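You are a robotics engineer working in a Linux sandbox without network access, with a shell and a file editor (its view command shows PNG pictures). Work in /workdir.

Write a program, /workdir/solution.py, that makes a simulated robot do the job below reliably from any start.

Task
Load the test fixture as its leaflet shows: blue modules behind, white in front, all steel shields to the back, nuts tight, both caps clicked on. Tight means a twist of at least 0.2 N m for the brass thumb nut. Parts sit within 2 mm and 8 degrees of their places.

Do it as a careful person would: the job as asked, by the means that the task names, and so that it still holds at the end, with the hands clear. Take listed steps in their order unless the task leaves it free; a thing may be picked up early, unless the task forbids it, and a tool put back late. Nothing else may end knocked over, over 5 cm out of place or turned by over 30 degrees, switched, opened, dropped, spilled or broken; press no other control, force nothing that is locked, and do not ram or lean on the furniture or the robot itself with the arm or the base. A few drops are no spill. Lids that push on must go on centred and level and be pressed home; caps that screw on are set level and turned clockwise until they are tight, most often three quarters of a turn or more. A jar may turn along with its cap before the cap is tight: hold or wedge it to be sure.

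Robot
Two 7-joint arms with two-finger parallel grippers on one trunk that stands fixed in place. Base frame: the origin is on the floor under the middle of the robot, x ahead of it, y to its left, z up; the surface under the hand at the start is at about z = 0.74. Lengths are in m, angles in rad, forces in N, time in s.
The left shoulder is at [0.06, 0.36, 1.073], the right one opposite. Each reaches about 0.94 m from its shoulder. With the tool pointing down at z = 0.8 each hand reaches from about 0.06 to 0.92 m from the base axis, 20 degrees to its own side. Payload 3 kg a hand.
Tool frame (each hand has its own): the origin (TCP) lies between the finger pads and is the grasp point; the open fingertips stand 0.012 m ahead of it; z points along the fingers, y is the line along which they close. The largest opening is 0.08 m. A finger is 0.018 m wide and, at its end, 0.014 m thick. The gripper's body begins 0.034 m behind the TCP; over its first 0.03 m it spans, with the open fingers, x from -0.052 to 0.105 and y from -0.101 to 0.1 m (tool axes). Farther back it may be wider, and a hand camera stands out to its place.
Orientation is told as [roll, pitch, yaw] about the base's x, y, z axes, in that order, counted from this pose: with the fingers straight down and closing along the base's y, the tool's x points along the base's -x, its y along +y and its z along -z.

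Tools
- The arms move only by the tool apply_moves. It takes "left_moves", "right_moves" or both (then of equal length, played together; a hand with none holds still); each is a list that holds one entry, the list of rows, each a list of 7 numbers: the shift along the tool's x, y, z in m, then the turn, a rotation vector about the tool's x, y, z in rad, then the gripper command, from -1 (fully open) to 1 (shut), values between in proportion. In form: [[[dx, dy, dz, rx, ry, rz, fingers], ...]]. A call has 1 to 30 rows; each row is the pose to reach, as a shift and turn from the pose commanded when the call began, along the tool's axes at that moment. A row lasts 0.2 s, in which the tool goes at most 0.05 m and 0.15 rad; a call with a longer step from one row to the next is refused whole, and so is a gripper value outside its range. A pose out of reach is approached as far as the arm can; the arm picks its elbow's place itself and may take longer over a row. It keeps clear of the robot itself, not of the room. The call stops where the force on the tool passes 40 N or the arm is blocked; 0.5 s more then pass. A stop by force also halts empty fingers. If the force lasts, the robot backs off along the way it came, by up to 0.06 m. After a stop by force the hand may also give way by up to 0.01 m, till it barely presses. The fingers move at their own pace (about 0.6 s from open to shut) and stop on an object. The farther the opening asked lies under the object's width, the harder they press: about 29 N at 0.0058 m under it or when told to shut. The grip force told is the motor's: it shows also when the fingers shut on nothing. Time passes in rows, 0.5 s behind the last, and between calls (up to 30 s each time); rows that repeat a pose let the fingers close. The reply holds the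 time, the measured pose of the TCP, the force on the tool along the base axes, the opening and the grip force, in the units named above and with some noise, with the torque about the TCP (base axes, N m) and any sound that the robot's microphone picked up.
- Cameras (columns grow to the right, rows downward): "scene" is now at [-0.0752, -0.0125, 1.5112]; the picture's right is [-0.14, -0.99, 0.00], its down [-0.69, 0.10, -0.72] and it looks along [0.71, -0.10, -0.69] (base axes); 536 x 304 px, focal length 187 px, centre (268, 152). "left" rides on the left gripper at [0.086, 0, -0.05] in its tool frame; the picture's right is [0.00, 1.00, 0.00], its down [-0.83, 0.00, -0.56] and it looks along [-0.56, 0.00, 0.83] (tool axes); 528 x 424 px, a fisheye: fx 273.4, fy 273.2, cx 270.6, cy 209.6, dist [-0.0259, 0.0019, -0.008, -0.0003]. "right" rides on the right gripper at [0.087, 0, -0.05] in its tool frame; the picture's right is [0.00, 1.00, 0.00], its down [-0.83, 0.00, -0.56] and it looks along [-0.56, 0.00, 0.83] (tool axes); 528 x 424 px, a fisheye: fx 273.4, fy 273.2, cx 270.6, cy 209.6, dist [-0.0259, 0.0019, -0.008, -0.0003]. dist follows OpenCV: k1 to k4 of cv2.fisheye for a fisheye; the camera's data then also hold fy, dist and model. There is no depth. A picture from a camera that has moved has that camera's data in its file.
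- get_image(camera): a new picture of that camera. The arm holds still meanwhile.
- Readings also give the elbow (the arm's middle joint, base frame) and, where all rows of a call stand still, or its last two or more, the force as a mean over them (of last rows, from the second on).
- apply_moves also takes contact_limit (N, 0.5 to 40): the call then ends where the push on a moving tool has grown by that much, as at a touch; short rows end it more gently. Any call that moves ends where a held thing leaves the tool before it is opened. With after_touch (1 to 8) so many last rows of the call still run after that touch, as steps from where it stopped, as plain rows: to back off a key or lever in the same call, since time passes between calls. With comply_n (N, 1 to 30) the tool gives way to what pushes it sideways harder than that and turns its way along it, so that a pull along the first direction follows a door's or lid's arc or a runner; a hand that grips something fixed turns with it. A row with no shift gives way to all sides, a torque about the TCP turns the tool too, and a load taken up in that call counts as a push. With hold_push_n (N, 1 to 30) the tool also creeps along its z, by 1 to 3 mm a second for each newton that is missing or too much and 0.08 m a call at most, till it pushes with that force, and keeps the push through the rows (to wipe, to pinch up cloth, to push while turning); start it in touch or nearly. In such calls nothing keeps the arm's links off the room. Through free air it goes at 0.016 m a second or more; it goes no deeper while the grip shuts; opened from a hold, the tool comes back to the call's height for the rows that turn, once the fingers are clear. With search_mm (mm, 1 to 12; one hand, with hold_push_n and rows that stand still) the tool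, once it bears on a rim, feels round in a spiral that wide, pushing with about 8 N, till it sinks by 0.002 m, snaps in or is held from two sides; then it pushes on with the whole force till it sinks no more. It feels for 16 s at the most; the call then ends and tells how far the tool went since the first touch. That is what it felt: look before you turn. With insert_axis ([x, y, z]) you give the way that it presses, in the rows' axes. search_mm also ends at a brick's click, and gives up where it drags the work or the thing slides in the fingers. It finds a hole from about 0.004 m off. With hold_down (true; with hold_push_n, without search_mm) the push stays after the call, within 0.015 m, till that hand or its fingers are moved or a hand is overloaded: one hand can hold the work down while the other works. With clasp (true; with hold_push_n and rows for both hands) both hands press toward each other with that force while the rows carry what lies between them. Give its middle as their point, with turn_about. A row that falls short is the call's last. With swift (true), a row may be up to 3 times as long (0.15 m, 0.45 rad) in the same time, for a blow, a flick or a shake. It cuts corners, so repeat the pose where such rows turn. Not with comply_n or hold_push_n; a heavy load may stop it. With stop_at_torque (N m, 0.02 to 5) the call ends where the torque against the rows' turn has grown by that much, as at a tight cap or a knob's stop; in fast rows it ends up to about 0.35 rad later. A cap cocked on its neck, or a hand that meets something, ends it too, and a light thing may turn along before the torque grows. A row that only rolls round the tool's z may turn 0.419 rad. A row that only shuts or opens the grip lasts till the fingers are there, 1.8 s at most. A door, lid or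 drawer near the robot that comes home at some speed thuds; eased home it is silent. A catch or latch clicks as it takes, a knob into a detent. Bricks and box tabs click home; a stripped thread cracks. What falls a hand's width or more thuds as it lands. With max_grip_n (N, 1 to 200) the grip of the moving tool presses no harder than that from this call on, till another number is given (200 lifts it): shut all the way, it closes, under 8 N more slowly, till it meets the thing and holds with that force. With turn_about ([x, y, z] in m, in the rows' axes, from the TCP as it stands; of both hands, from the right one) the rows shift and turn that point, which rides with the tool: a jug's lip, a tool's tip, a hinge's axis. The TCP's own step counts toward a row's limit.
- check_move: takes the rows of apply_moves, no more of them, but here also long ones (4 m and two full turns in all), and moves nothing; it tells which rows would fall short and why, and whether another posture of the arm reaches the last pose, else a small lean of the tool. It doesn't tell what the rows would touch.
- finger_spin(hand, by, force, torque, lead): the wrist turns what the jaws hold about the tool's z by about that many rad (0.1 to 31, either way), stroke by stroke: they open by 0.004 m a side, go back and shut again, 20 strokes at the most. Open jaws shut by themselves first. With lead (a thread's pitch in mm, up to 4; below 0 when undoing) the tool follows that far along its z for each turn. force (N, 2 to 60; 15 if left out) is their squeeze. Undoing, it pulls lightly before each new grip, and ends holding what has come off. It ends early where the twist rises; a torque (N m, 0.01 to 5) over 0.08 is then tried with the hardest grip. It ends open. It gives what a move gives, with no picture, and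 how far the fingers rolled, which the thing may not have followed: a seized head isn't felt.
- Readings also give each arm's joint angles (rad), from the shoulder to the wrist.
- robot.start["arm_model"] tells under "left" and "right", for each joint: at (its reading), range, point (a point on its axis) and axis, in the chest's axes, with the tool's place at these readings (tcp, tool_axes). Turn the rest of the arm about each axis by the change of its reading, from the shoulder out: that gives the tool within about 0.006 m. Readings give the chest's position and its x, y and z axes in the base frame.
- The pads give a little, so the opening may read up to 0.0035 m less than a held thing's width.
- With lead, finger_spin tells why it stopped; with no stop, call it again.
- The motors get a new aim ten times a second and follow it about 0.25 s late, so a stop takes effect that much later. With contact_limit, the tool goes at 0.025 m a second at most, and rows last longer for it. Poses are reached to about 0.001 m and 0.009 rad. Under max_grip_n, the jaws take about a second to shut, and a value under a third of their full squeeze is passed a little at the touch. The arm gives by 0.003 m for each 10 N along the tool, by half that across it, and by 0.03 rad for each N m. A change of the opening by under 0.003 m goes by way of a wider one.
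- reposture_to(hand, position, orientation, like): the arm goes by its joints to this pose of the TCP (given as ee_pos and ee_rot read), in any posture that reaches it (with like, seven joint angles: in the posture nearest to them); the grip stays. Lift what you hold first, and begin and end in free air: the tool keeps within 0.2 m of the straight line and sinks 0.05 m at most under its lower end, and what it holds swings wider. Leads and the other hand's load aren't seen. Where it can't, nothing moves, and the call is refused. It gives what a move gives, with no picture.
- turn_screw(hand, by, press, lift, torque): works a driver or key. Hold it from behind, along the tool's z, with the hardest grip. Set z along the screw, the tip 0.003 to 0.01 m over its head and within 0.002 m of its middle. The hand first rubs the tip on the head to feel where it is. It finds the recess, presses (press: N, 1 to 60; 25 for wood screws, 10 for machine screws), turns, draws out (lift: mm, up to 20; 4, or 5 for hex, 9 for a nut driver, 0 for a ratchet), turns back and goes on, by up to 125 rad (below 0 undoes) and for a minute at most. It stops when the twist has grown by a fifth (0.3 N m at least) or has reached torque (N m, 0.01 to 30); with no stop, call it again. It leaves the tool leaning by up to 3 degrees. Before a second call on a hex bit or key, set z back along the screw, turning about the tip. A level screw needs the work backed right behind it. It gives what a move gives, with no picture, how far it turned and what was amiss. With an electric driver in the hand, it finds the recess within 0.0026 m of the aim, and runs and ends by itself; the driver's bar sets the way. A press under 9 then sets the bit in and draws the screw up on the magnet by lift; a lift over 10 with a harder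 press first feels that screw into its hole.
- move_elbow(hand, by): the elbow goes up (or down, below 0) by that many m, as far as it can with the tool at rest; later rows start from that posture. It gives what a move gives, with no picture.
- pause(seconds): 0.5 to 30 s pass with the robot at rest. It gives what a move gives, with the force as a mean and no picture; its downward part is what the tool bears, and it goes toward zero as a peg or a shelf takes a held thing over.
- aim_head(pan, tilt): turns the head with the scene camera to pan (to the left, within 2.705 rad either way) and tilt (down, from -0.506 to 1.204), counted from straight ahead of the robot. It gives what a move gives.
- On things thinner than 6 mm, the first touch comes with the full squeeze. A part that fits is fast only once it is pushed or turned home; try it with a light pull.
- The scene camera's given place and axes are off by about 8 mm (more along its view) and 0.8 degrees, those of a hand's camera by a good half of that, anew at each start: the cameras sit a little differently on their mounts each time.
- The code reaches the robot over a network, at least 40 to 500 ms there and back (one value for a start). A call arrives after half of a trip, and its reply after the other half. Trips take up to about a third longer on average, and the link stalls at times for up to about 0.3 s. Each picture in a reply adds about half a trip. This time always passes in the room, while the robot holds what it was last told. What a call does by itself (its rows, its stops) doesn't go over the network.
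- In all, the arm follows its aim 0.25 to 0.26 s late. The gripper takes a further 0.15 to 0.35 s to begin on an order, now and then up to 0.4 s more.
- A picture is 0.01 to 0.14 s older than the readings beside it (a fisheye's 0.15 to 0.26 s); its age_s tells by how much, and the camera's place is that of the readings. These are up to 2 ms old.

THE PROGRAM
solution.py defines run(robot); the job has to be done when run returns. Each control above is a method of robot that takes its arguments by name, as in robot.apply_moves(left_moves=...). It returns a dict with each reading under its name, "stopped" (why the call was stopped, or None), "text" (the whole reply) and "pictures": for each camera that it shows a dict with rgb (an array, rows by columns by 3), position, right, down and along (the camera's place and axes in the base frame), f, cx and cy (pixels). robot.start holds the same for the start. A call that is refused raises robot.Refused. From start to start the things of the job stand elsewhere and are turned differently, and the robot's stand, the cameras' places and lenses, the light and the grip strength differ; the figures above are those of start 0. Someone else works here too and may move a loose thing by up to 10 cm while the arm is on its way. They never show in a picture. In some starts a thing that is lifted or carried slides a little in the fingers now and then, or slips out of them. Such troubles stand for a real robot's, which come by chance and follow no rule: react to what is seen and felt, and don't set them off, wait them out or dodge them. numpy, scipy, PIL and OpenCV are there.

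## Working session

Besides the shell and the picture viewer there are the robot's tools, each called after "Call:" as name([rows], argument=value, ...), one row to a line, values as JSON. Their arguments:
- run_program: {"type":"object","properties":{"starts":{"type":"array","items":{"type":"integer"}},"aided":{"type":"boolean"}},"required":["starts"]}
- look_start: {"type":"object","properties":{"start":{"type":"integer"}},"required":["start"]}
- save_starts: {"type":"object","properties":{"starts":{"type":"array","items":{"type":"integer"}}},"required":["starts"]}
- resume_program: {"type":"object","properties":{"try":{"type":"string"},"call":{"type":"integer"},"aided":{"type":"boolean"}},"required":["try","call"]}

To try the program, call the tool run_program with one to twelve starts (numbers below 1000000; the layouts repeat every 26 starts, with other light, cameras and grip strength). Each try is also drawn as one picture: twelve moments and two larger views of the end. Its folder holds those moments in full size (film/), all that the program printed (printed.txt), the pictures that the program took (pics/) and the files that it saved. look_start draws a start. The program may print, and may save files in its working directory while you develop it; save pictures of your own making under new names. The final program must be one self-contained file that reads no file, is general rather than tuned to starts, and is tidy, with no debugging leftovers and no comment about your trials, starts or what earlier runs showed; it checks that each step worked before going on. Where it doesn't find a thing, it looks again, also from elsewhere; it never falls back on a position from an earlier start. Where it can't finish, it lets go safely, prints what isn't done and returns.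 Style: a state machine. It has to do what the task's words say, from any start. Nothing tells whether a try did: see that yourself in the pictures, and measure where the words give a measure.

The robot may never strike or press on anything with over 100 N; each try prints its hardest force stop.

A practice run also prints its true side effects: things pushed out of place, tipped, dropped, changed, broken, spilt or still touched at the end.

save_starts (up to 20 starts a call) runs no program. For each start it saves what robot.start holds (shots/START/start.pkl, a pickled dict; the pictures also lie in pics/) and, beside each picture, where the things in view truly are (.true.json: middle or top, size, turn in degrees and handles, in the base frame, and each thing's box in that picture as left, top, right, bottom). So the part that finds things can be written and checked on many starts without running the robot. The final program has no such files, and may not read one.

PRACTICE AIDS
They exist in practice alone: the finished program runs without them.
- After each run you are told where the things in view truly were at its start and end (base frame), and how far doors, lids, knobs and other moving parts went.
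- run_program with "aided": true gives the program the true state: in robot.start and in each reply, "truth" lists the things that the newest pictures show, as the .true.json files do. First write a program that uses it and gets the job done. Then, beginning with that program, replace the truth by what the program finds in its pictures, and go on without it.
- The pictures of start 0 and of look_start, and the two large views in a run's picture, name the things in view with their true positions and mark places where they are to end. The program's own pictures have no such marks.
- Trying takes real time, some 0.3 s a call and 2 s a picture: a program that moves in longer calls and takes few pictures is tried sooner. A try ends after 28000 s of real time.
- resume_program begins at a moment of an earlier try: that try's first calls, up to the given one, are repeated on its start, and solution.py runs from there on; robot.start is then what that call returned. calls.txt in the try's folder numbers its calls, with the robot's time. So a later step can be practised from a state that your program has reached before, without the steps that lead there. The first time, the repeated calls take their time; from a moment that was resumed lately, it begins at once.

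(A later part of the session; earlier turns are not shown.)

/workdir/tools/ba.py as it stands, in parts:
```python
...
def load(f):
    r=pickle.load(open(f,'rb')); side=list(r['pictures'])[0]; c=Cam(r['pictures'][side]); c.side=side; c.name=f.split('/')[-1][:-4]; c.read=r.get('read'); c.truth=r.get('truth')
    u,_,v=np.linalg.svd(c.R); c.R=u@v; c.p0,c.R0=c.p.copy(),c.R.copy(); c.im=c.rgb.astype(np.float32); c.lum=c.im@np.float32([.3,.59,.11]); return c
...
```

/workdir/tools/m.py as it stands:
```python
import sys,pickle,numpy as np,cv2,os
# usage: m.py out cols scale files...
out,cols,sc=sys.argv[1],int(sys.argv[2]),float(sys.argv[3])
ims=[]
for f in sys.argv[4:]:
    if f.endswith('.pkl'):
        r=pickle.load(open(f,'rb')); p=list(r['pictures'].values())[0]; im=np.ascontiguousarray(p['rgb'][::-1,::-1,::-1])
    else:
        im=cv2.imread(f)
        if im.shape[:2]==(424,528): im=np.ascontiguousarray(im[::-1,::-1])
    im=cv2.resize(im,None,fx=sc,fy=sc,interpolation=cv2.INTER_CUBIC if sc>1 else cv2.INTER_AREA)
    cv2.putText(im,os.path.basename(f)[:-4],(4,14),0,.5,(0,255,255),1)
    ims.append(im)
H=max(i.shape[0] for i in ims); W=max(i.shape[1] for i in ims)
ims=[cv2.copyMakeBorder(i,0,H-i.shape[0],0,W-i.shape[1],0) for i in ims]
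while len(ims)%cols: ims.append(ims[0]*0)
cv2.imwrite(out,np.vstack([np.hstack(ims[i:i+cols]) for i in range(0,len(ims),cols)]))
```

```bash
cd /workdir; d=$(ls -d runs/* | tail -1); sed 's/(.* hand): the force on the tool changed.*/CONTACT/; s/ \[0.[0-9]*, 0.0[0-9]*, 0.0[0-9]*\]$//' $d/log.txt; cd $d; python3 ../../tools/m.py ../../view/a.png 4 .85 m0a.pkl m0b.pkl m1b.pkl w0b.pkl w1b.pkl c10.pkl c0.pkl done.pkl
```

```text
      TRUE [0.828, -0.371, 0.749] -93.0 0 [0.74, 0.757]
      TRUE [0.828, -0.371, 0.749] -93.0 0 [0.74, 0.757]
above r t 17.1 p [0.8477, -0.1726, 0.8233] e [ 0.2 -0.3 -0.5] [-2.  4. -3.] F [0.7, 0.2, -3.2] T [-0.23, 0.03, -0.01] w 0.0235 g 36.4  
      TRUE [0.85, -0.051, 0.809] -90.0 0 [0.8, 0.818]
in r t 20.9 p [0.8474, -0.1717, 0.7772] e [-0.1  0.6  0.9] [-2.  4. -3.] F [-0.3, 0.2, -2.1] T [-0.25, 0.03, 0.01] w 0.0235 g 36.5  
      TRUE [0.85, -0.05, 0.763] -90.0 0 [0.754, 0.772]
      TRUE [0.85, -0.05, 0.763] -90.0 0 [0.754, 0.771]
      TRUE [0.901, -0.251, 0.749] -91.0 0 [0.74, 0.757]
      TRUE [0.901, -0.251, 0.749] -91.0 0 [0.74, 0.757]
above r t 36.6 p [0.7769, -0.1723, 0.8248] e [-0.1  0.   0.5] [-4. -3. -2.] F [0.2, 0.6, -2.2] T [-0.26, 0.02, 0.02] w 0.0239 g 36.9  
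      TRUE [0.778, -0.05, 0.809] -90.0 0 [0.8, 0.819]
in r t 40.4 p [0.7761, -0.1718, 0.7786] e [-0.9  0.5  1.8] [-2. -2. -3.] F [-5.6, -1.6, 0.2] T [-0.29, 0.06, -0.01] w 0.0239 g 37.3  
      TRUE [0.778, -0.05, 0.764] -90.0 0 [0.754, 0.773]
      TRUE [0.777, -0.05, 0.763] -90.0 0 [0.754, 0.771]
      TRUE [0.824, 0.214, 0.748] -96.0 0 [0.744, 0.753]
shut l t 53.6 p [0.824, 0.2128, 0.76] e [ 0.  -1.2 -0.3] [ 2.  3. -4.] F [0.2, 0.2, 1.0] T [0.01, 0.04, -0.02] w 0.0142 g 36.8  
      TRUE [0.824, 0.213, 0.749] -97.0 0 [0.744, 0.753]
above l t 61.3 p [0.8499, 0.0257, 0.7844] e [ 0.1  0.  -0.6] [ 2. -1. -2.] F [-0.9, -0.2, -0.2] T [0.01, 0.0, 0.01] w 0.0141 g 37.2  
      TRUE [0.85, 0.026, 0.773] -91.0 1 [0.769, 0.778]
in l t 63.0 p [0.8496, 0.0247, 0.7813] e [-0.2 -1.   5.3] [ 2. -1. -2.] F [-0.2, -0.5, -0.6] T [-0.01, -0.03, -0.02] w 0.0141 g 37.4 stopped in row 5 CONTACT
      TRUE [0.849, 0.025, 0.77] -91.0 1 [0.765, 0.775]
      TRUE [0.85, 0.026, 0.766] -89.0 0 [0.762, 0.771]
      TRUE [0.828, 0.255, 0.748] -96.0 0 [0.744, 0.753]
shut l t 74.3 p [0.828, 0.2541, 0.7597] e [ 0.  -0.9  0.6] [ 3. -2.  0.] F [0.0, 0.1, 0.2] T [-0.01, -0.02, -0.01] w 0.0139 g 36.7  
      TRUE [0.828, 0.254, 0.749] -96.0 0 [0.744, 0.753]
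above l t 79.3 p [0.735, 0.0449, 0.7769] e [ 0.  -0.1  0.2] [-0.  1.  5.] F [0.9, 0.0, 0.4] T [-0.01, -0.01, 0.0] w 0.0139 g 36.7  
      TRUE [0.735, 0.045, 0.766] -90.0 0 [0.761, 0.77]
in l t 81.1 p [0.7359, 0.045, 0.7698] e [0.9 0.  2.1] [ 0. -2.  0.] F [0.4, 0.1, 0.8] T [-0.01, -0.02, 0.0] w 0.0139 g 37.3 stopped in row 5 CONTACT
      TRUE [0.736, 0.045, 0.759] -90.0 0 [0.754, 0.763]
      TRUE [0.736, 0.045, 0.758] -90.0 0 [0.754, 0.763]
      TRUE [0.736, 0.045, 0.758] -90.0 0 [0.754, 0.763]
shut r t 93.5 p [0.736, 0.0449, 0.77] e [ 0.  -0.1 -0.4] [ 6.  2. -2.] F [0.3, 0.4, 0.7] T [-0.01, 0.02, 0.02] w 0.014 g 36.9  
      TRUE [0.736, 0.045, 0.759] -90.0 0 [0.754, 0.763]
above r t 97.9 p [0.8496, -0.0117, 0.7847] e [-0.2  0.6 -0.3] [-2.  1. -1.] F [0.4, 0.2, 0.1] T [-0.02, 0.02, 0.04] w 0.014 g 37.1  
      TRUE [0.849, -0.012, 0.773] -90.0 0 [0.769, 0.778]
in r t 99.8 p [0.8503, -0.0113, 0.7781] e [0.5 1.  2.1] [0. 1. 0.] F [0.1, -0.8, 0.0] T [-0.01, -0.02, 0.04] w 0.014 g 37.3 stopped in row 5 CONTACT
      TRUE [0.85, -0.011, 0.767] -90.0 0 [0.762, 0.771]
      TRUE [0.85, -0.011, 0.766] -90.0 0 [0.762, 0.771]
      TRUE [0.832, 0.295, 0.748] -96.0 0 [0.744, 0.753]
shut l t 111.9 p [0.8323, 0.2958, 0.7585] e [ 0.3  0.8 -0.6] [-2.  1.  1.] F [0.0, 0.8, -0.8] T [0.04, 0.0, 0.04] w 0.0142 g 36.7  
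      TRUE [0.832, 0.296, 0.749] -96.0 0 [0.744, 0.753]
above l t 117.0 p [0.7356, 0.0454, 0.7751] e [ 0.3  0.4 -0.4] [ 0.  0. -5.] F [1.3, -0.1, 0.2] T [0.01, 0.0, 0.03] w 0.0142 g 36.9  
      TRUE [0.736, 0.045, 0.765] -90.0 0 [0.76, 0.77]
in l t 118.8 p [0.7359, 0.045, 0.7686] e [0.6 0.  2.1] [-0.  1.  3.] F [-0.4, -0.3, 0.6] T [0.01, -0.02, -0.01] w 0.0142 g 37.1 stopped in row 5 CONTACT
      TRUE [0.736, 0.045, 0.759] -90.0 0 [0.754, 0.763]
      TRUE [0.736, 0.045, 0.758] -90.0 0 [0.754, 0.763]
      TRUE [0.736, 0.045, 0.758] -90.0 0 [0.754, 0.763]
shut r t 131.7 p [0.7356, 0.0446, 0.7707] e [-0.4 -0.4  0.6] [ 2. -3. -4.] F [-0.5, -0.9, 0.1] T [0.01, -0.02, -0.02] w 0.0143 g 37.3  
      TRUE [0.736, 0.045, 0.759] -90.0 0 [0.754, 0.763]
above r t 137.5 p [0.8489, -0.05, 0.7853] e [-0.5  0.3 -0.4] [ 4.  2. -3.] F [0.8, -0.5, 0.1] T [0.01, -0.02, 0.0] w 0.0143 g 37.4  
      TRUE [0.849, -0.05, 0.773] -90.0 0 [0.769, 0.778]
in r t 139.2 p [0.8497, -0.0499, 0.7784] e [0.3 0.4 1.7] [ 3. -0. -4.] F [-0.7, -0.7, 1.9] T [0.01, 0.0, 0.01] w 0.0143 g 37.5  
      TRUE [0.85, -0.05, 0.767] -90.0 0 [0.762, 0.771]
      TRUE [0.85, -0.05, 0.766] -90.0 0 [0.762, 0.771]
      TRUE [0.772, 0.219, 0.748] 84.0 0 [0.744, 0.753]
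shut l t 151.4 p [0.7728, 0.2189, 0.7574] e [ 0.8 -0.1 -0.1] [-4.  0. -2.] F [0.1, -0.9, -0.5] T [-0.01, -0.01, -0.02] w 0.014 g 36.7  
      TRUE [0.772, 0.219, 0.749] 84.0 0 [0.744, 0.753]
above l t 161.8 p [0.734, 0.0443, 0.775] e [-0.2 -0.7  0.6] [ 3. -4.  4.] F [0.1, -1.1, -0.6] T [-0.02, -0.01, -0.04] w 0.014 g 37.5  
      TRUE [0.735, 0.044, 0.766] -90.0 0 [0.761, 0.771]
in l t 163.8 p [0.7349, 0.0455, 0.7677] e [0.7 0.5 2.3] [ 4.  2. -4.] F [0.6, 0.6, 1.7] T [0.0, -0.06, 0.0] w 0.014 g 37.2  
      TRUE [0.736, 0.046, 0.759] -90.0 0 [0.754, 0.763]
      TRUE [0.735, 0.045, 0.758] -90.0 0 [0.754, 0.763]
      TRUE [0.735, 0.045, 0.758] -90.0 0 [0.754, 0.763]
shut r t 182.6 p [0.735, 0.0445, 0.7696] e [ 0.  -0.5  0.7] [3. 2. 1.] F [-0.1, 0.5, 0.1] T [-0.04, 0.0, 0.0] w 0.0141 g 37.2  
      TRUE [0.735, 0.045, 0.759] -90.0 0 [0.754, 0.763]
above r t 187.5 p [0.7774, -0.0498, 0.7841] e [-0.4  0.5 -0.5] [-2. -3.  2.] F [-0.9, -0.7, 0.2] T [0.02, 0.0, 0.02] w 0.0141 g 37.1  
      TRUE [0.777, -0.05, 0.773] -90.0 0 [0.769, 0.778]
in r t 188.9 p [0.7797, -0.0492, 0.7812] e [1.9 1.1 5.6] [-2. -3.  2.] F [0.2, 0.3, 1.2] T [-0.03, 0.01, -0.02] w 0.0141 g 37.7 stopped in row 4 CONTACT
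      TRUE [0.78, -0.049, 0.77] -90.0 0 [0.766, 0.775]
      TRUE [0.779, -0.05, 0.768] -88.0 9 [0.762, 0.775]
      TRUE [0.743, -0.383, 0.746] -98.0 0 [0.74, 0.751]
shut r t 202.4 p [0.7279, -0.4775, 0.7584] e [-0.3 -0.6  1.1] [ 3. -1. -3.] F [0.1, -0.2, -0.2] T [-0.01, 0.01, 0.08] w 0.0155 g 37.1  
      TRUE [0.743, -0.383, 0.746] -98.0 0 [0.74, 0.751]
above r t 211.6 p [0.8483, -0.1461, 0.8197] e [ 0.1 -0.1  0.3] [-5.  4. -2.] F [0.8, -0.2, -0.6] T [-0.08, 0.03, -0.01] w 0.0155 g 37.0  
      TRUE [0.85, -0.05, 0.806] -90.0 1 [0.799, 0.813]
0.02 r t 213.0 p [0.848, -0.1453, 0.811] e [-0.2  0.7  1.6] [-2.  6. -4.] F [-3.0, -1.0, 2.5] T [0.05, 0.06, 0.05] w 0.015 g 36.7  
      TRUE [0.85, -0.05, 0.798] -90.0 1 [0.792, 0.804]
0.01 r t 214.3 p [0.8479, -0.1455, 0.8107] e [-0.3  0.5 11.3] [-2. 11. -2.] F [-3.2, -1.3, 1.0] T [-0.04, 0.08, -0.02] w 0.015 g 36.2 stopped in row 3 CONTACT
      TRUE [0.85, -0.05, 0.798] -90.0 0 [0.792, 0.804]
-0.002 r t 216.5 p [0.8479, -0.1458, 0.7911] e [-0.3  0.2  3.7] [-1.  4. -2.] F [-4.1, 0.2, 1.4] T [-0.07, 0.08, -0.06] w 0.015 g 37.1 stopped in row 8 CONTACT
      TRUE [0.85, -0.05, 0.778] -90.0 1 [0.772, 0.784]
      TRUE [0.85, -0.05, 0.777] -90.0 0 [0.771, 0.783]
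      TRUE [0.676, -0.282, 0.746] -94.0 0 [0.74, 0.751]
shut r t 227.2 p [0.6751, -0.302, 0.7541] e [ 0.4 -1.   0.6] [2. 3. 5.] F [0.6, 0.0, 0.3] T [0.02, 0.03, 0.0] w 0.0149 g 37.1  
      TRUE [0.676, -0.282, 0.746] -94.0 0 [0.74, 0.751]
above r t 234.6 p [0.7781, -0.0705, 0.8154] e [ 0.3 -0.2  0.3] [ 4. -2.  2.] F [0.1, 0.5, -0.6] T [0.0, 0.01, 0.03] w 0.0149 g 37.0  
      TRUE [0.778, -0.051, 0.807] -90.0 0 [0.801, 0.813]
0.02 r t 236.1 p [0.7771, -0.0697, 0.805] e [-0.7  0.6 -0.1] [4. 0. 2.] F [0.0, -0.3, -0.7] T [-0.02, 0.0, 0.01] w 0.0149 g 37.5  
      TRUE [0.777, -0.05, 0.797] -90.0 0 [0.791, 0.803]
0.01 r t 237.4 p [0.7776, -0.0704, 0.7946] e [-0.2 -0.1 -0.5] [ 4. -2.  0.] F [-1.1, 0.0, -0.8] T [-0.02, 0.03, -0.14] w 0.0149 g 37.4  
      TRUE [0.778, -0.051, 0.786] -90.0 0 [0.78, 0.792]
-0.002 r t 239.1 p [0.7777, -0.0702, 0.7879] e [-0.1  0.1  4.8] [ 5. -2.  0.] F [-0.1, 0.4, 0.1] T [0.03, 0.02, -0.09] w 0.0149 g 36.7 stopped in row 4 CONTACT
      TRUE [0.778, -0.05, 0.779] -90.0 0 [0.773, 0.786]
      TRUE [0.777, -0.05, 0.778] -90.0 9 [0.771, 0.785]
```

View /workdir/view/a.png

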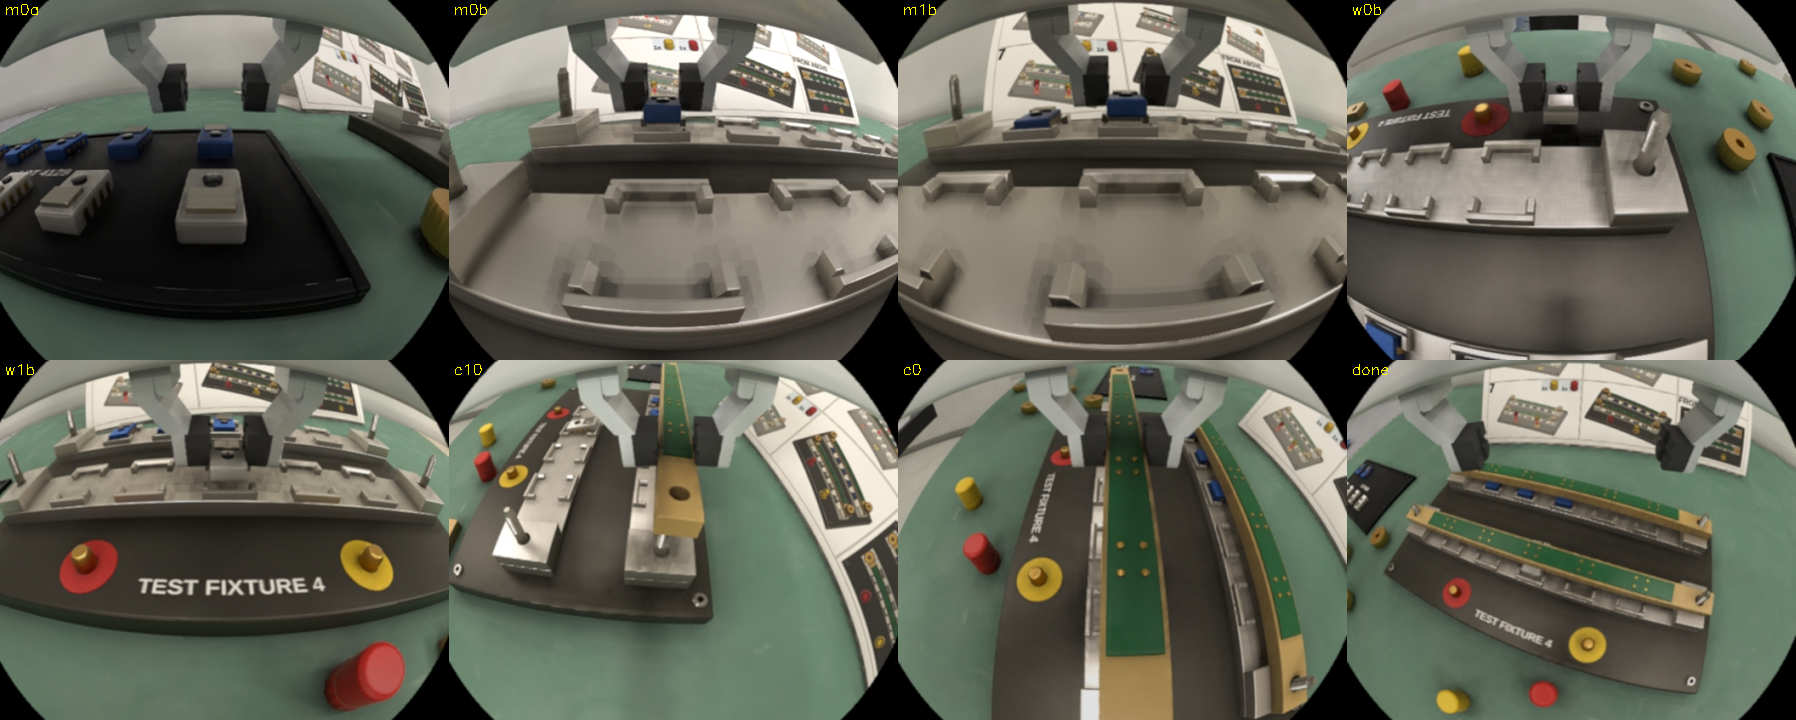

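```bash
cd /workdir; ls; ls runs; cat tools/base.py; wc -l solution.py
```

```text
cal0.npy
cal0i.npy
pics
runs
shots
solution.py
start0
tools
view
002_start1
004_start0
005_start0
006_start7
007_start0
008_start0
009_start0
010_start0
011_start0
012_start0
012_start1
012_start2
013_start1
import numpy as np, cv2, pickle
from scipy.spatial.transform import Rotation as Rot
R0 = np.diag([-1., 1., -1.])
def rot(yaw=0., pitch=0., roll=0.):
    return Rot.from_euler('xyz', [roll, pitch, yaw]).as_matrix() @ R0
class Cam:
    def __init__(s, p):
        s.rgb = np.asarray(p['rgb']); s.p = np.array(p['position'], float)
        s.R = np.array([p['right'], p['down'], p['along']], float).T
        s.f = np.array([p['f'], p.get('fy', p['f'])]); s.c = np.array([p['cx'], p['cy']])
        s.k = np.array(p['dist']) if 'dist' in p else None
    def proj(s, P):
        q = (np.asarray(P, float) - s.p) @ s.R
        if s.k is None: return q[..., :2] / q[..., 2:] * s.f + s.c
        r = np.maximum(np.hypot(q[..., 0], q[..., 1]), 1e-12); t = np.arctan2(r, q[..., 2]); t2 = t * t
        d = t * (1 + t2 * (s.k[0] + t2 * (s.k[1] + t2 * (s.k[2] + t2 * s.k[3]))))
        return q[..., :2] * (d / r)[..., None] * s.f + s.c
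    def ray(s, uv):
        m = (np.asarray(uv, float) - s.c) / s.f
        if s.k is None:
            v = np.concatenate([m, np.ones_like(m[..., :1])], -1); return (v / np.linalg.norm(v, axis=-1, keepdims=True)) @ s.R.T
        d = np.maximum(np.linalg.norm(m, axis=-1), 1e-12); t = d.copy()
        for _ in range(12):
            t2 = t * t; t = d / (1 + t2 * (s.k[0] + t2 * (s.k[1] + t2 * (s.k[2] + t2 * s.k[3]))))
        return np.concatenate([m * (np.sin(t) / d)[..., None], np.cos(t)[..., None]], -1) @ s.R.T
    def hit(s, uv, z):
        v = s.ray(uv); return s.p + v * ((z - s.p[2]) / v[..., 2])[..., None]
def slack(side, p, R):
    sh = np.array([.06, .36 if side == 'left' else -.36, 1.073])
    z = R[:, 2]; a = np.array(p) - .207 * z - sh
    h = a @ z; r = np.linalg.norm(a - h * z)
    return .7194 - np.hypot(h, r - .088)
class Arm:
    def __init__(s, robot, side):
        s.robot, s.side = robot, side
        s.r = robot.start if side + '_ee_pos' in robot.start else robot.pause(seconds=.5)
        s.p, s.R = s.meas(); s.g = 1 - 2 * min(s.r[side + '_width'], .08) / .08
        if s.r[side + '_grip_force'] > 3: s.g = 1
    def meas(s):
        e = s.r[s.side + '_ee_rot']
        return np.array(s.r[s.side + '_ee_pos']), rot(e[2], e[1], e[0])
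    def show(s, tag=''):
        r, k = s.r, s.side
        p, R = s.meas()
        print(tag, k[0], 't', r['time_s'], 'p', r[k + '_ee_pos'], 'e', ((p - s.p) * 1e3).round(1), (Rot.from_matrix(R @ s.R.T).as_rotvec() * 1e3).round(0), 'F', r[k + '_wrist_force'], 'T', r[k + '_wrist_torque'], 'w', r[k + '_width'], 'g', r[k + '_grip_force'], r['stopped'] or '', {a: b for a, b in r.items() if not a.startswith(('left', 'right', 'chest', 'head', 'text', 'pict', 'truth', 'time', 'stopped'))} or '')
    def rows(s, rows, **kw):
        s.r = s.robot.apply_moves(**{s.side + '_moves': [[[float(x) for x in r] for r in rows]]}, **kw)
        return s.r
    n = 0
    def go(s, p=None, R=None, w=None, step=.04, turn=.12, hold=0, **kw):
        p = s.p if p is None else np.array(p, float); R = s.R if R is None else R
        if w is not None: s.g = 1 - 2 * w / .08
        p0, Q = s.c if s.n else s.meas()
        rv = Rot.from_matrix(Q.T @ R).as_rotvec(); d = Q.T @ (p - p0)
        n = max(1, int(np.ceil(max(np.linalg.norm(d) / step, np.linalg.norm(rv) / turn))))
        if n + hold > 30:
            s.go((p0 + p) / 2, Q @ Rot.from_rotvec(rv / 2).as_matrix(), w, step, turn, 0, **kw)
            if s.r['stopped']: return s.r
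            return s.go(p, R, w, step, turn, hold, **kw)
        s.p, s.R = p, R
        s.rows([[*(d * i / n), *(rv * i / n), s.g] for i in list(range(1, n + 1)) + [n] * hold], **kw)
        pm, Rm = s.meas(); e = Rot.from_matrix(R.T @ Rm).as_rotvec()
        if s.r['stopped'] or 'hold_push_n' in kw or 'comply_n' in kw or np.linalg.norm(pm - p) > .002 or np.linalg.norm(e) > .015: s.n = 0
        else:
            s.n += 1; k = 1 / (s.n + 1); s.c = p + k * (pm - p), R @ Rot.from_rotvec(k * e).as_matrix()
        return s.r
    def fine(s, p, R=None):
        s.go(p, R)
        for k in range(3):
            pm, Rm = s.meas(); d = pm - s.p; e = Rot.from_matrix(Rm @ s.R.T).as_rotvec()
            d *= abs(d) > .0006; e *= abs(e) > .0055
            if not d.any() and not e.any(): break
            if s.n: s.c = s.p + .6 * d, Rot.from_rotvec(.6 * e).as_matrix() @ s.R
            s.go()
    def grip(s, w, n=2, **kw):
        s.g = 1 - 2 * w / .08
        return s.rows([[0] * 6 + [s.g]] * n, **kw)
    def pic(s, name):
        r = dict(s.robot.get_image(camera=s.side))
        r['read'] = {a: b for a, b in s.r.items() if a not in ('pictures', 'truth')}
        pickle.dump(r, open(name + '.pkl', 'wb'))
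        s.truth = r.get('truth')
        return Cam(r['pictures'][s.side])
def viewpose(target, dist, yaw=0., down=56., roll=0.):
    R = rot(np.radians(yaw), -np.radians(55.7 - down), np.radians(roll))
    along = R @ np.array([-.5629, 0, .8265])
    return np.array(target) - dist * along - R @ np.array([.087, 0, -.05]), R
D = np.radians
def Rz(a): return Rot.from_euler('z', a).as_matrix()
def near(T, name, p):
    return min((t for t in T if name in t['name']), key=lambda t: np.linalg.norm(np.array(t['centre'])[:2] - np.array(p)[:2]))
def tr(a, name, p=None):
    t = near(a.r['truth'], name, a.p if p is None else p); print('      TRUE', t['centre'], t['yaw'], t['tilt'], t['foot_top_z'], t['size']); return t
146 solution.py
```

```bash
cd /workdir; sed -n "$(($(wc -l < tools/base.py)+1)),\$p" solution.py; cat tools/m.py; cat tools/ortho.py; cat tools/ba.py; cat tools/kin.py
```

```text
XF, XB, YC, ZP = .7778, .8498, -.0503, .754
Z = np.array([0, 0, 1.])
import sys
def run(robot):
    sys.stdout = open('log.txt', 'w', buffering=1)
    r = Arm(robot, 'right'); l = Arm(robot, 'left')
    for at, X, pitch in [([.81, -.39], XB, 16), ([.9, -.29], XF, 22)]:
        t = tr(r, 'nest', at); Y = Rz(D(t['yaw'] + 90)); R = rot(0, -D(pitch))
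        p = np.array(t['centre']) + Y @ [-.001, -.122, 0]; p[2] = .763
        r.go(p + .06 * Z, Y @ R, w=.036); r.fine(p + .02 * Z); r.go(p, step=.004, contact_limit=4)
        r.grip(0); pg, Rg = r.meas(); t = tr(r, 'nest', at)
        off = Y.T @ (pg - (np.array(t['centre']) + Y @ [0, -.122, 0])); off[1] = 0; off[2] = pg[2] - .74
        r.go(p + .07 * Z, step=.01)
        q = np.array([X, YC - .122, ZP]) + off
        r.go(q + .058 * Z, R, step=.02); r.fine(q + .047 * Z); r.show('above'); tr(r, 'nest', [X, YC])
        r.go(q - .0005 * Z, step=.003); r.show('in'); tr(r, 'nest', [X, YC])
        r.grip(.034); r.go(q + .07 * Z); tr(r, 'nest', [X, YC])
    r.go([.62, -.35, .9], rot()); l.r = r.r
    def move(a, name, at, to, yaw, pitch, tag, flip=0):
        t = tr(a, name, at); y0 = (t['yaw'] + 180) % 180 - 90; R = rot(D(y0), -D(pitch))
        dz = .0015 + .012 * np.cos(D(pitch)) + .009 * np.sin(D(pitch))
        p = np.array(t['centre']); p[2] = t['foot_top_z'][0] + dz
        a.go([p[0], p[1], .83], R, w=.026); a.fine(p + .015 * Z); a.pic(tag + 'a'); a.go(p, step=.004, contact_limit=4)
        a.grip(0); a.show('shut'); pg, Rg = a.meas(); t = tr(a, name, at)
        off = Rz(D(y0)).T @ (pg - t['centre']); off[1] = 0; off[2] = pg[2] - t['foot_top_z'][0]
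        a.go([p[0], p[1], .825], step=.02); q = np.array(to) + Rz(D(yaw)) @ off
        a.go([q[0], q[1], .825], rot(D(yaw), -D(pitch))); a.fine(q + .007 * Z); a.show('above'); tr(a, name); a.pic(tag + 'b')
        a.go(q - .002 * Z, step=.002, contact_limit=4); a.show('in'); tr(a, name)
        a.grip(.024); a.go([q[0], q[1], .83]); tr(a, name)
    S = [.735, .045, ZP]
    move(l, 'blue', [.82, .2], [XB, YC + .076, ZP + .008], 0, 28, 'm0')
    for k, pitch in ((1, 30), (0, 24)):
        l.r = robot.pause(seconds=.5)
        move(l, 'blue', [.82, .2], S, 0, 12, 's%d' % k); l.go([.7, .3, .9]); r.r = l.r
        move(r, 'blue', S, [XB, YC + .038 * k, ZP + .008], 0, pitch, 'm%d' % (2 - k)); r.go([.7, -.3, .9])
    l.r = r.r
    move(l, 'white', [.77, .2], S, -180, 0, 'w0'); l.go([.7, .3, .9], rot(D(-90))); l.go(R=rot()); r.r = l.r
    move(r, 'white', S, [XF, YC, ZP + .008], 0, 10, 'w1'); r.go([.7, -.3, .9])
    for at, X, th in [([.74, -.38], XB, 10), ([.67, -.28], XF, 0)]:
        s = .095 if th else .019
        t = tr(r, 'contact', at); Y = Rz(D(t['yaw'] + 90)); R = Rot.from_euler('y', -D(th)).as_matrix() @ rot(D(90))
        p = np.array(t['centre']) + Y @ [0, -s, 0]; p[2] = .7535 + .022 * np.sin(D(th)); p[:2] -= (Y @ R)[:2, 2] * .009
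        r.go(p + .06 * Z, Y @ R, w=.026); r.fine(p + .02 * Z); r.go(p, step=.004, contact_limit=4)
        r.grip(0); r.show('shut'); pg, Rg = r.meas(); t = tr(r, 'contact', at)
        off = Y.T @ (pg - t['centre']); off[2] = pg[2] - .74; off[0] = -R[0, 2] * .009
        r.go(p + .07 * Z, step=.01)
        q = np.array([X, YC, ZP + .017]) + off
        r.go(q + .04 * Z, R, step=.02); r.fine(q + .03 * Z); r.show('above'); tr(r, 'contact', [X, YC]); r.pic('c%d' % th)
        for h in (.02, .01, -.002):
            r.go(q + h * Z, step=.003, contact_limit=8); r.show(h); tr(r, 'contact', [X, YC])
        r.grip(.024); r.go(q + .07 * Z); tr(r, 'contact', [X, YC])
    r.go(*viewpose([.8, -.07, .77], .18, 20, 56), w=.08, hold=1); r.pic('done')
    r.go([.62, -.35, .9], rot())
import sys,pickle,numpy as np,cv2,os
# usage: m.py out cols scale files...
out,cols,sc=sys.argv[1],int(sys.argv[2]),float(sys.argv[3])
ims=[]
for f in sys.argv[4:]:
    if f.endswith('.pkl'):
        r=pickle.load(open(f,'rb')); p=list(r['pictures'].values())[0]; im=np.ascontiguousarray(p['rgb'][::-1,::-1,::-1])
    else:
        im=cv2.imread(f)
        if im.shape[:2]==(424,528): im=np.ascontiguousarray(im[::-1,::-1])
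    im=cv2.resize(im,None,fx=sc,fy=sc,interpolation=cv2.INTER_CUBIC if sc>1 else cv2.INTER_AREA)
    cv2.putText(im,os.path.basename(f)[:-4],(4,14),0,.5,(0,255,255),1)
    ims.append(im)
H=max(i.shape[0] for i in ims); W=max(i.shape[1] for i in ims)
ims=[cv2.copyMakeBorder(i,0,H-i.shape[0],0,W-i.shape[1],0) for i in ims]
while len(ims)%cols: ims.append(ims[0]*0)
cv2.imwrite(out,np.vstack([np.hstack(ims[i:i+cols]) for i in range(0,len(ims),cols)]))
from base import *
def ortho(c, x0, x1, y0, y1, z, res=.0005):
    xs=np.arange(x1,x0,-res); ys=np.arange(y1,y0,-res)
    P=np.stack([*np.meshgrid(xs,ys,indexing='ij'),np.full((len(xs),len(ys)),z)],-1)
    uv=c.proj(P).astype(np.float32)
    return cv2.remap(c.rgb,uv[...,0],uv[...,1],cv2.INTER_CUBIC)
from ortho import *
import glob,copy
from scipy.optimize import least_squares
from scipy import ndimage as ndi
def load(f):
    r=pickle.load(open(f,'rb')); side=list(r['pictures'])[0]; c=Cam(r['pictures'][side]); c.side=side; c.name=f.split('/')[-1][:-4]; c.read=r.get('read'); c.truth=r.get('truth')
    u,_,v=np.linalg.svd(c.R); c.R=u@v; c.p0,c.R0=c.p.copy(),c.R.copy(); c.im=c.rgb.astype(np.float32); c.lum=c.im@np.float32([.3,.59,.11]); return c
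def setcal(c,e):
    c.p=c.p0+c.R0@e[:3]; c.R=c.R0@Rot.from_rotvec(e[3:6]).as_matrix()
def samp(im,uv): return ndi.map_coordinates(im,[uv[...,1],uv[...,0]],order=1,mode='nearest')
def edges(c,im,P,T,Nout,span,sign=1):
    uv=c.proj(P); t=c.proj(P+T*1e-4)-uv; t/=np.linalg.norm(t,axis=1,keepdims=True); n=np.stack([t[:,1],-t[:,0]],1)
    n*=np.sign(((c.proj(P+Nout*1e-4)-uv)*n).sum(1))[:,None]
    s=np.arange(-span-2,span+2.01,.25)
    pr=samp(im,uv[:,None]+n[:,None]*s[None,:,None])
    g=-ndi.gaussian_filter1d(pr,2.8,axis=1,order=1)*4
    g=(g*sign if sign else abs(g))[:,8:-8]; s=s[8:-8]
    k=g.argmax(1); ok=(k>0)&(k<len(s)-1); k=k.clip(1,len(s)-2); i=np.arange(len(k))
    a,b,d=g[i,k-1],g[i,k],g[i,k+1]; o=s[k]+.25*.5*(a-d)/np.minimum(a-2*b+d,-1e-6)
    ok&=(b>2)&(np.hypot(*(uv-c.c).T)<262)&(uv[:,1]>4)&(uv[:,0]>4)&(uv[:,0]<523)&((uv[:,1]<268)|((uv[:,1]<370)&(abs(uv[:,0]-268)<80)))
    return uv+n*o[:,None],n,ok,b
def circle(c,r,n=24):
    a=np.arange(n)*2*np.pi/n; N=np.stack([np.cos(a),np.sin(a),0*a],1); return np.array(c)+r*N,np.stack([-N[:,1],N[:,0],0*a],1),N
def line(a,b,N,n=12):
    a,b=np.array(a,float),np.array(b,float); t=(np.arange(n)+.5)/n
    return a+(b-a)*t[:,None],np.tile((b-a)/np.linalg.norm(b-a),(n,1)),np.tile(np.array(N,float),(n,1))
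def loadcal(pats,f='/workdir/cal0.npy'):
    x=np.load(f); C=[load(g) for p in pats for g in sorted(glob.glob(p))]
    for c in C: setcal(c,x[:6] if c.side=='left' else x[6:12])
    return C
def plane(c,o,u,v,a,b,res):
    # image with columns along u (-a..a), rows along v (-b..b)
    A=np.arange(-a,a+1e-9,res); B=np.arange(-b,b+1e-9,res)
    P=np.array(o)+A[None,:,None]*np.array(u)+B[:,None,None]*np.array(v)
    uv=c.proj(P).astype(np.float32); return cv2.remap(c.rgb,uv[...,0],uv[...,1],cv2.INTER_CUBIC)
def ticks(im,res,step=.005):
    im=im.copy(); h,w=im.shape[:2]; cy,cx=(h-1)/2,(w-1)/2
    for i in range(-40,41):
        for j in range(-40,41):
            x,y=int(round(cx+i*step/res)),int(round(cy+j*step/res))
            if 0<=x<w and 0<=y<h: cv2.circle(im,(x,y),1 if i or j else 2,(0,255,255) if i and j else (255,0,255),-1)
    return im
def save(f,ims,cols):
    H=max(i.shape[0] for i in ims); W=max(i.shape[1] for i in ims)
    ims=[cv2.copyMakeBorder(i,0,H-i.shape[0]+2,0,W-i.shape[1]+2,0) for i in ims]
    while len(ims)%cols: ims.append(ims[0]*0)
    cv2.imwrite(f,np.vstack([np.hstack(ims[i:i+cols]) for i in range(0,len(ims),cols)])[...,::-1])
from base import *
from scipy.optimize import least_squares
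M=pickle.load(open('/workdir/shots/0/start.pkl','rb'))['arm_model']
def fk(side,q,all=False):
    m=M[side]; R=np.eye(3); t=np.array([0,0,1.073]); pts=[]
    for i in range(7):
        a=np.array(m['axis'][i]); a=a/np.linalg.norm(a); p=np.array(m['point'][i])
        Q=Rot.from_rotvec(a*(q[i]-m['at'][i])).as_matrix()
        pts.append(R@p+t)
        t=t+R@(p-Q@p); R=R@Q
    o=(R@np.array(m['tcp'])+t, R@np.array(m['tool_axes']).T)
    return o+(pts,) if all else o
def slack(side,p,R):
    sh=np.array([.06,.36 if side=='left' else -.36,1.073])
    z=R[:,2]; a=np.array(p)-.207*z-sh
    h=a@z; r=np.linalg.norm(a-h*z)
    return .7194-np.hypot(h,r-.088)
```

View /workdir/start0/pics/000_scene.png

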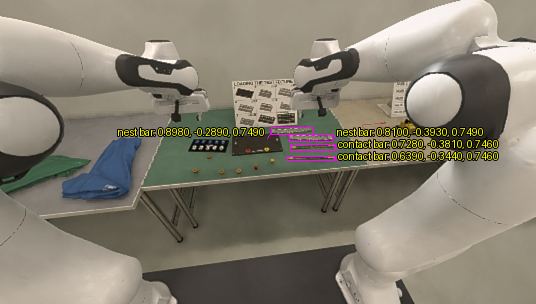

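```bash
cd /workdir; ls runs/013_start1 view; cat runs/013_start1/calls.txt | tail -5; python3 tools/m.py view/a.png 1 2 runs/013_start1/done.pkl; cat start0/pics/000_scene.json | head -50; ls shots/0 shots/0/pics; python3 -c "
import json;d=json.load(open('shots/1/pics/'+[f for f in __import__('os').listdir('shots/1/pics') if 'scene' in f and 'true' in f][0]));print(d)"
```

```text
runs/013_start1:
c0.pkl
c10.pkl
calls.txt
done.pkl
film
film.png
log.txt
m0a.pkl
m0b.pkl
m1a.pkl
m1b.pkl
m2a.pkl
m2b.pkl
pics
printed.txt
s0a.pkl
s0b.pkl
s1a.pkl
s1b.pkl
solution.py
w0a.pkl
w0b.pkl
w1a.pkl
w1b.pkl

view:
a.png
b.png
c.png
184 240.4 s apply_moves
185 241.4 s apply_moves
186 244.4 s apply_moves
187 244.4 s get_image
188 246.8 s apply_moves
{"position": [-0.0752, -0.0125, 1.5112], "right": [-0.1399, -0.9902, 0.0], "down": [-0.6873, 0.0971, -0.7198], "along": [0.7127, -0.1007, -0.6942], "f": 187.4, "cx": 268.0, "cy": 152.0, "age_s": 0.039}shots/0:
pics
start.pkl

shots/0/pics:
000_left.json
000_left.png
000_left.true.json
000_right.json
000_right.png
000_right.true.json
000_scene.json
000_scene.png
000_scene.true.json
{'time_s': 0.0, 'things': [{'name': 'nest bar', 'centre': [0.901, -0.251, 0.749], 'size': [0.268, 0.034, 0.017], 'yaw': -91.0, 'tilt': 0, 'foot_top_z': [0.74, 0.757], 'box': [264, 124, 313, 133]}, {'name': 'contact bar', 'centre': [0.743, -0.383, 0.746], 'size': [0.268, 0.016, 0.011], 'yaw': -98.0, 'tilt': 0, 'foot_top_z': [0.74, 0.751], 'box': [294, 144, 347, 148]}, {'name': 'blue sensor module', 'centre': [0.841, 0.377, 0.748], 'size': [0.015, 0.026, 0.009], 'yaw': -96.0, 'tilt': 0, 'foot_top_z': [0.744, 0.753]}, {'name': 'blue sensor module', 'centre': [0.837, 0.336, 0.748], 'size': [0.015, 0.026, 0.009], 'yaw': -96.0, 'tilt': 0, 'foot_top_z': [0.744, 0.753]}, {'name':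 'blue sensor module', 'centre': [0.832, 0.296, 0.748], 'size': [0.015, 0.026, 0.009], 'yaw': -96.0, 'tilt': 0, 'foot_top_z': [0.744, 0.753]}, {'name': 'blue sensor module', 'centre': [0.828, 0.255, 0.748], 'size': [0.015, 0.026, 0.009], 'yaw': -96.0, 'tilt': 0, 'foot_top_z': [0.744, 0.753]}, {'name': 'blue sensor module', 'centre': [0.824, 0.214, 0.748], 'size': [0.015, 0.026, 0.009], 'yaw': -96.0, 'tilt': 0, 'foot_top_z': [0.744, 0.753]}, {'name': 'nest bar', 'centre': [0.828, -0.371, 0.749], 'size': [0.268, 0.034, 0.017], 'yaw': -93.0, 'tilt': 0, 'foot_top_z': [0.74, 0.757], 'box': [288, 131, 339, 140]}, {'name': 'contact bar', 'centre': [0.676, -0.282, 0.746], 'size': [0.268, 0.016, 0.011], 'yaw': -94.0, 'tilt': 0, 'foot_top_z': [0.74, 0.751], 'box': [276, 154, 332, 160]}, {'name': 'white sensor module', 'centre': [0.789, 0.382, 0.748], 'size': [0.015, 0.026, 0.009], 'yaw': 84.0, 'tilt': 0, 'foot_top_z': [0.744, 0.753]}, {'name': 'white sensor module', 'centre': [0.785, 0.342, 0.748], 'size': [0.015, 0.026, 0.009], 'yaw': 84.0, 'tilt': 0, 'foot_top_z': [0.744, 0.753]}, {'name': 'white sensor module', 'centre': [0.781, 0.301, 0.748], 'size': [0.015, 0.026, 0.009], 'yaw': 84.0, 'tilt': 0, 'foot_top_z': [0.744, 0.753]}, {'name': 'white sensor module', 'centre': [0.776, 0.26, 0.748], 'size': [0.015, 0.026, 0.009], 'yaw': 84.0, 'tilt': 0, 'foot_top_z': [0.744, 0.753]}, {'name': 'white sensor module', 'centre': [0.772, 0.219, 0.748], 'size': [0.015, 0.026, 0.009], 'yaw': 84.0, 'tilt': 0, 'foot_top_z': [0.744, 0.753]}, {'name': 'brass thumb nut', 'centre': [0.592, 0.275, 0.747], 'size': [0.026, 0.025, 0.015], 'yaw': -94.0, 'tilt': 0, 'foot_top_z': [0.74, 0.755], 'box': [179, 179, 186, 185]}, {'name': 'brass thumb nut', 'centre': [0.656, 0.146, 0.747], 'size': [0.026, 0.025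, 0.015], 'yaw': -55.0, 'tilt': 0, 'foot_top_z': [0.74, 0.755]}]}
```

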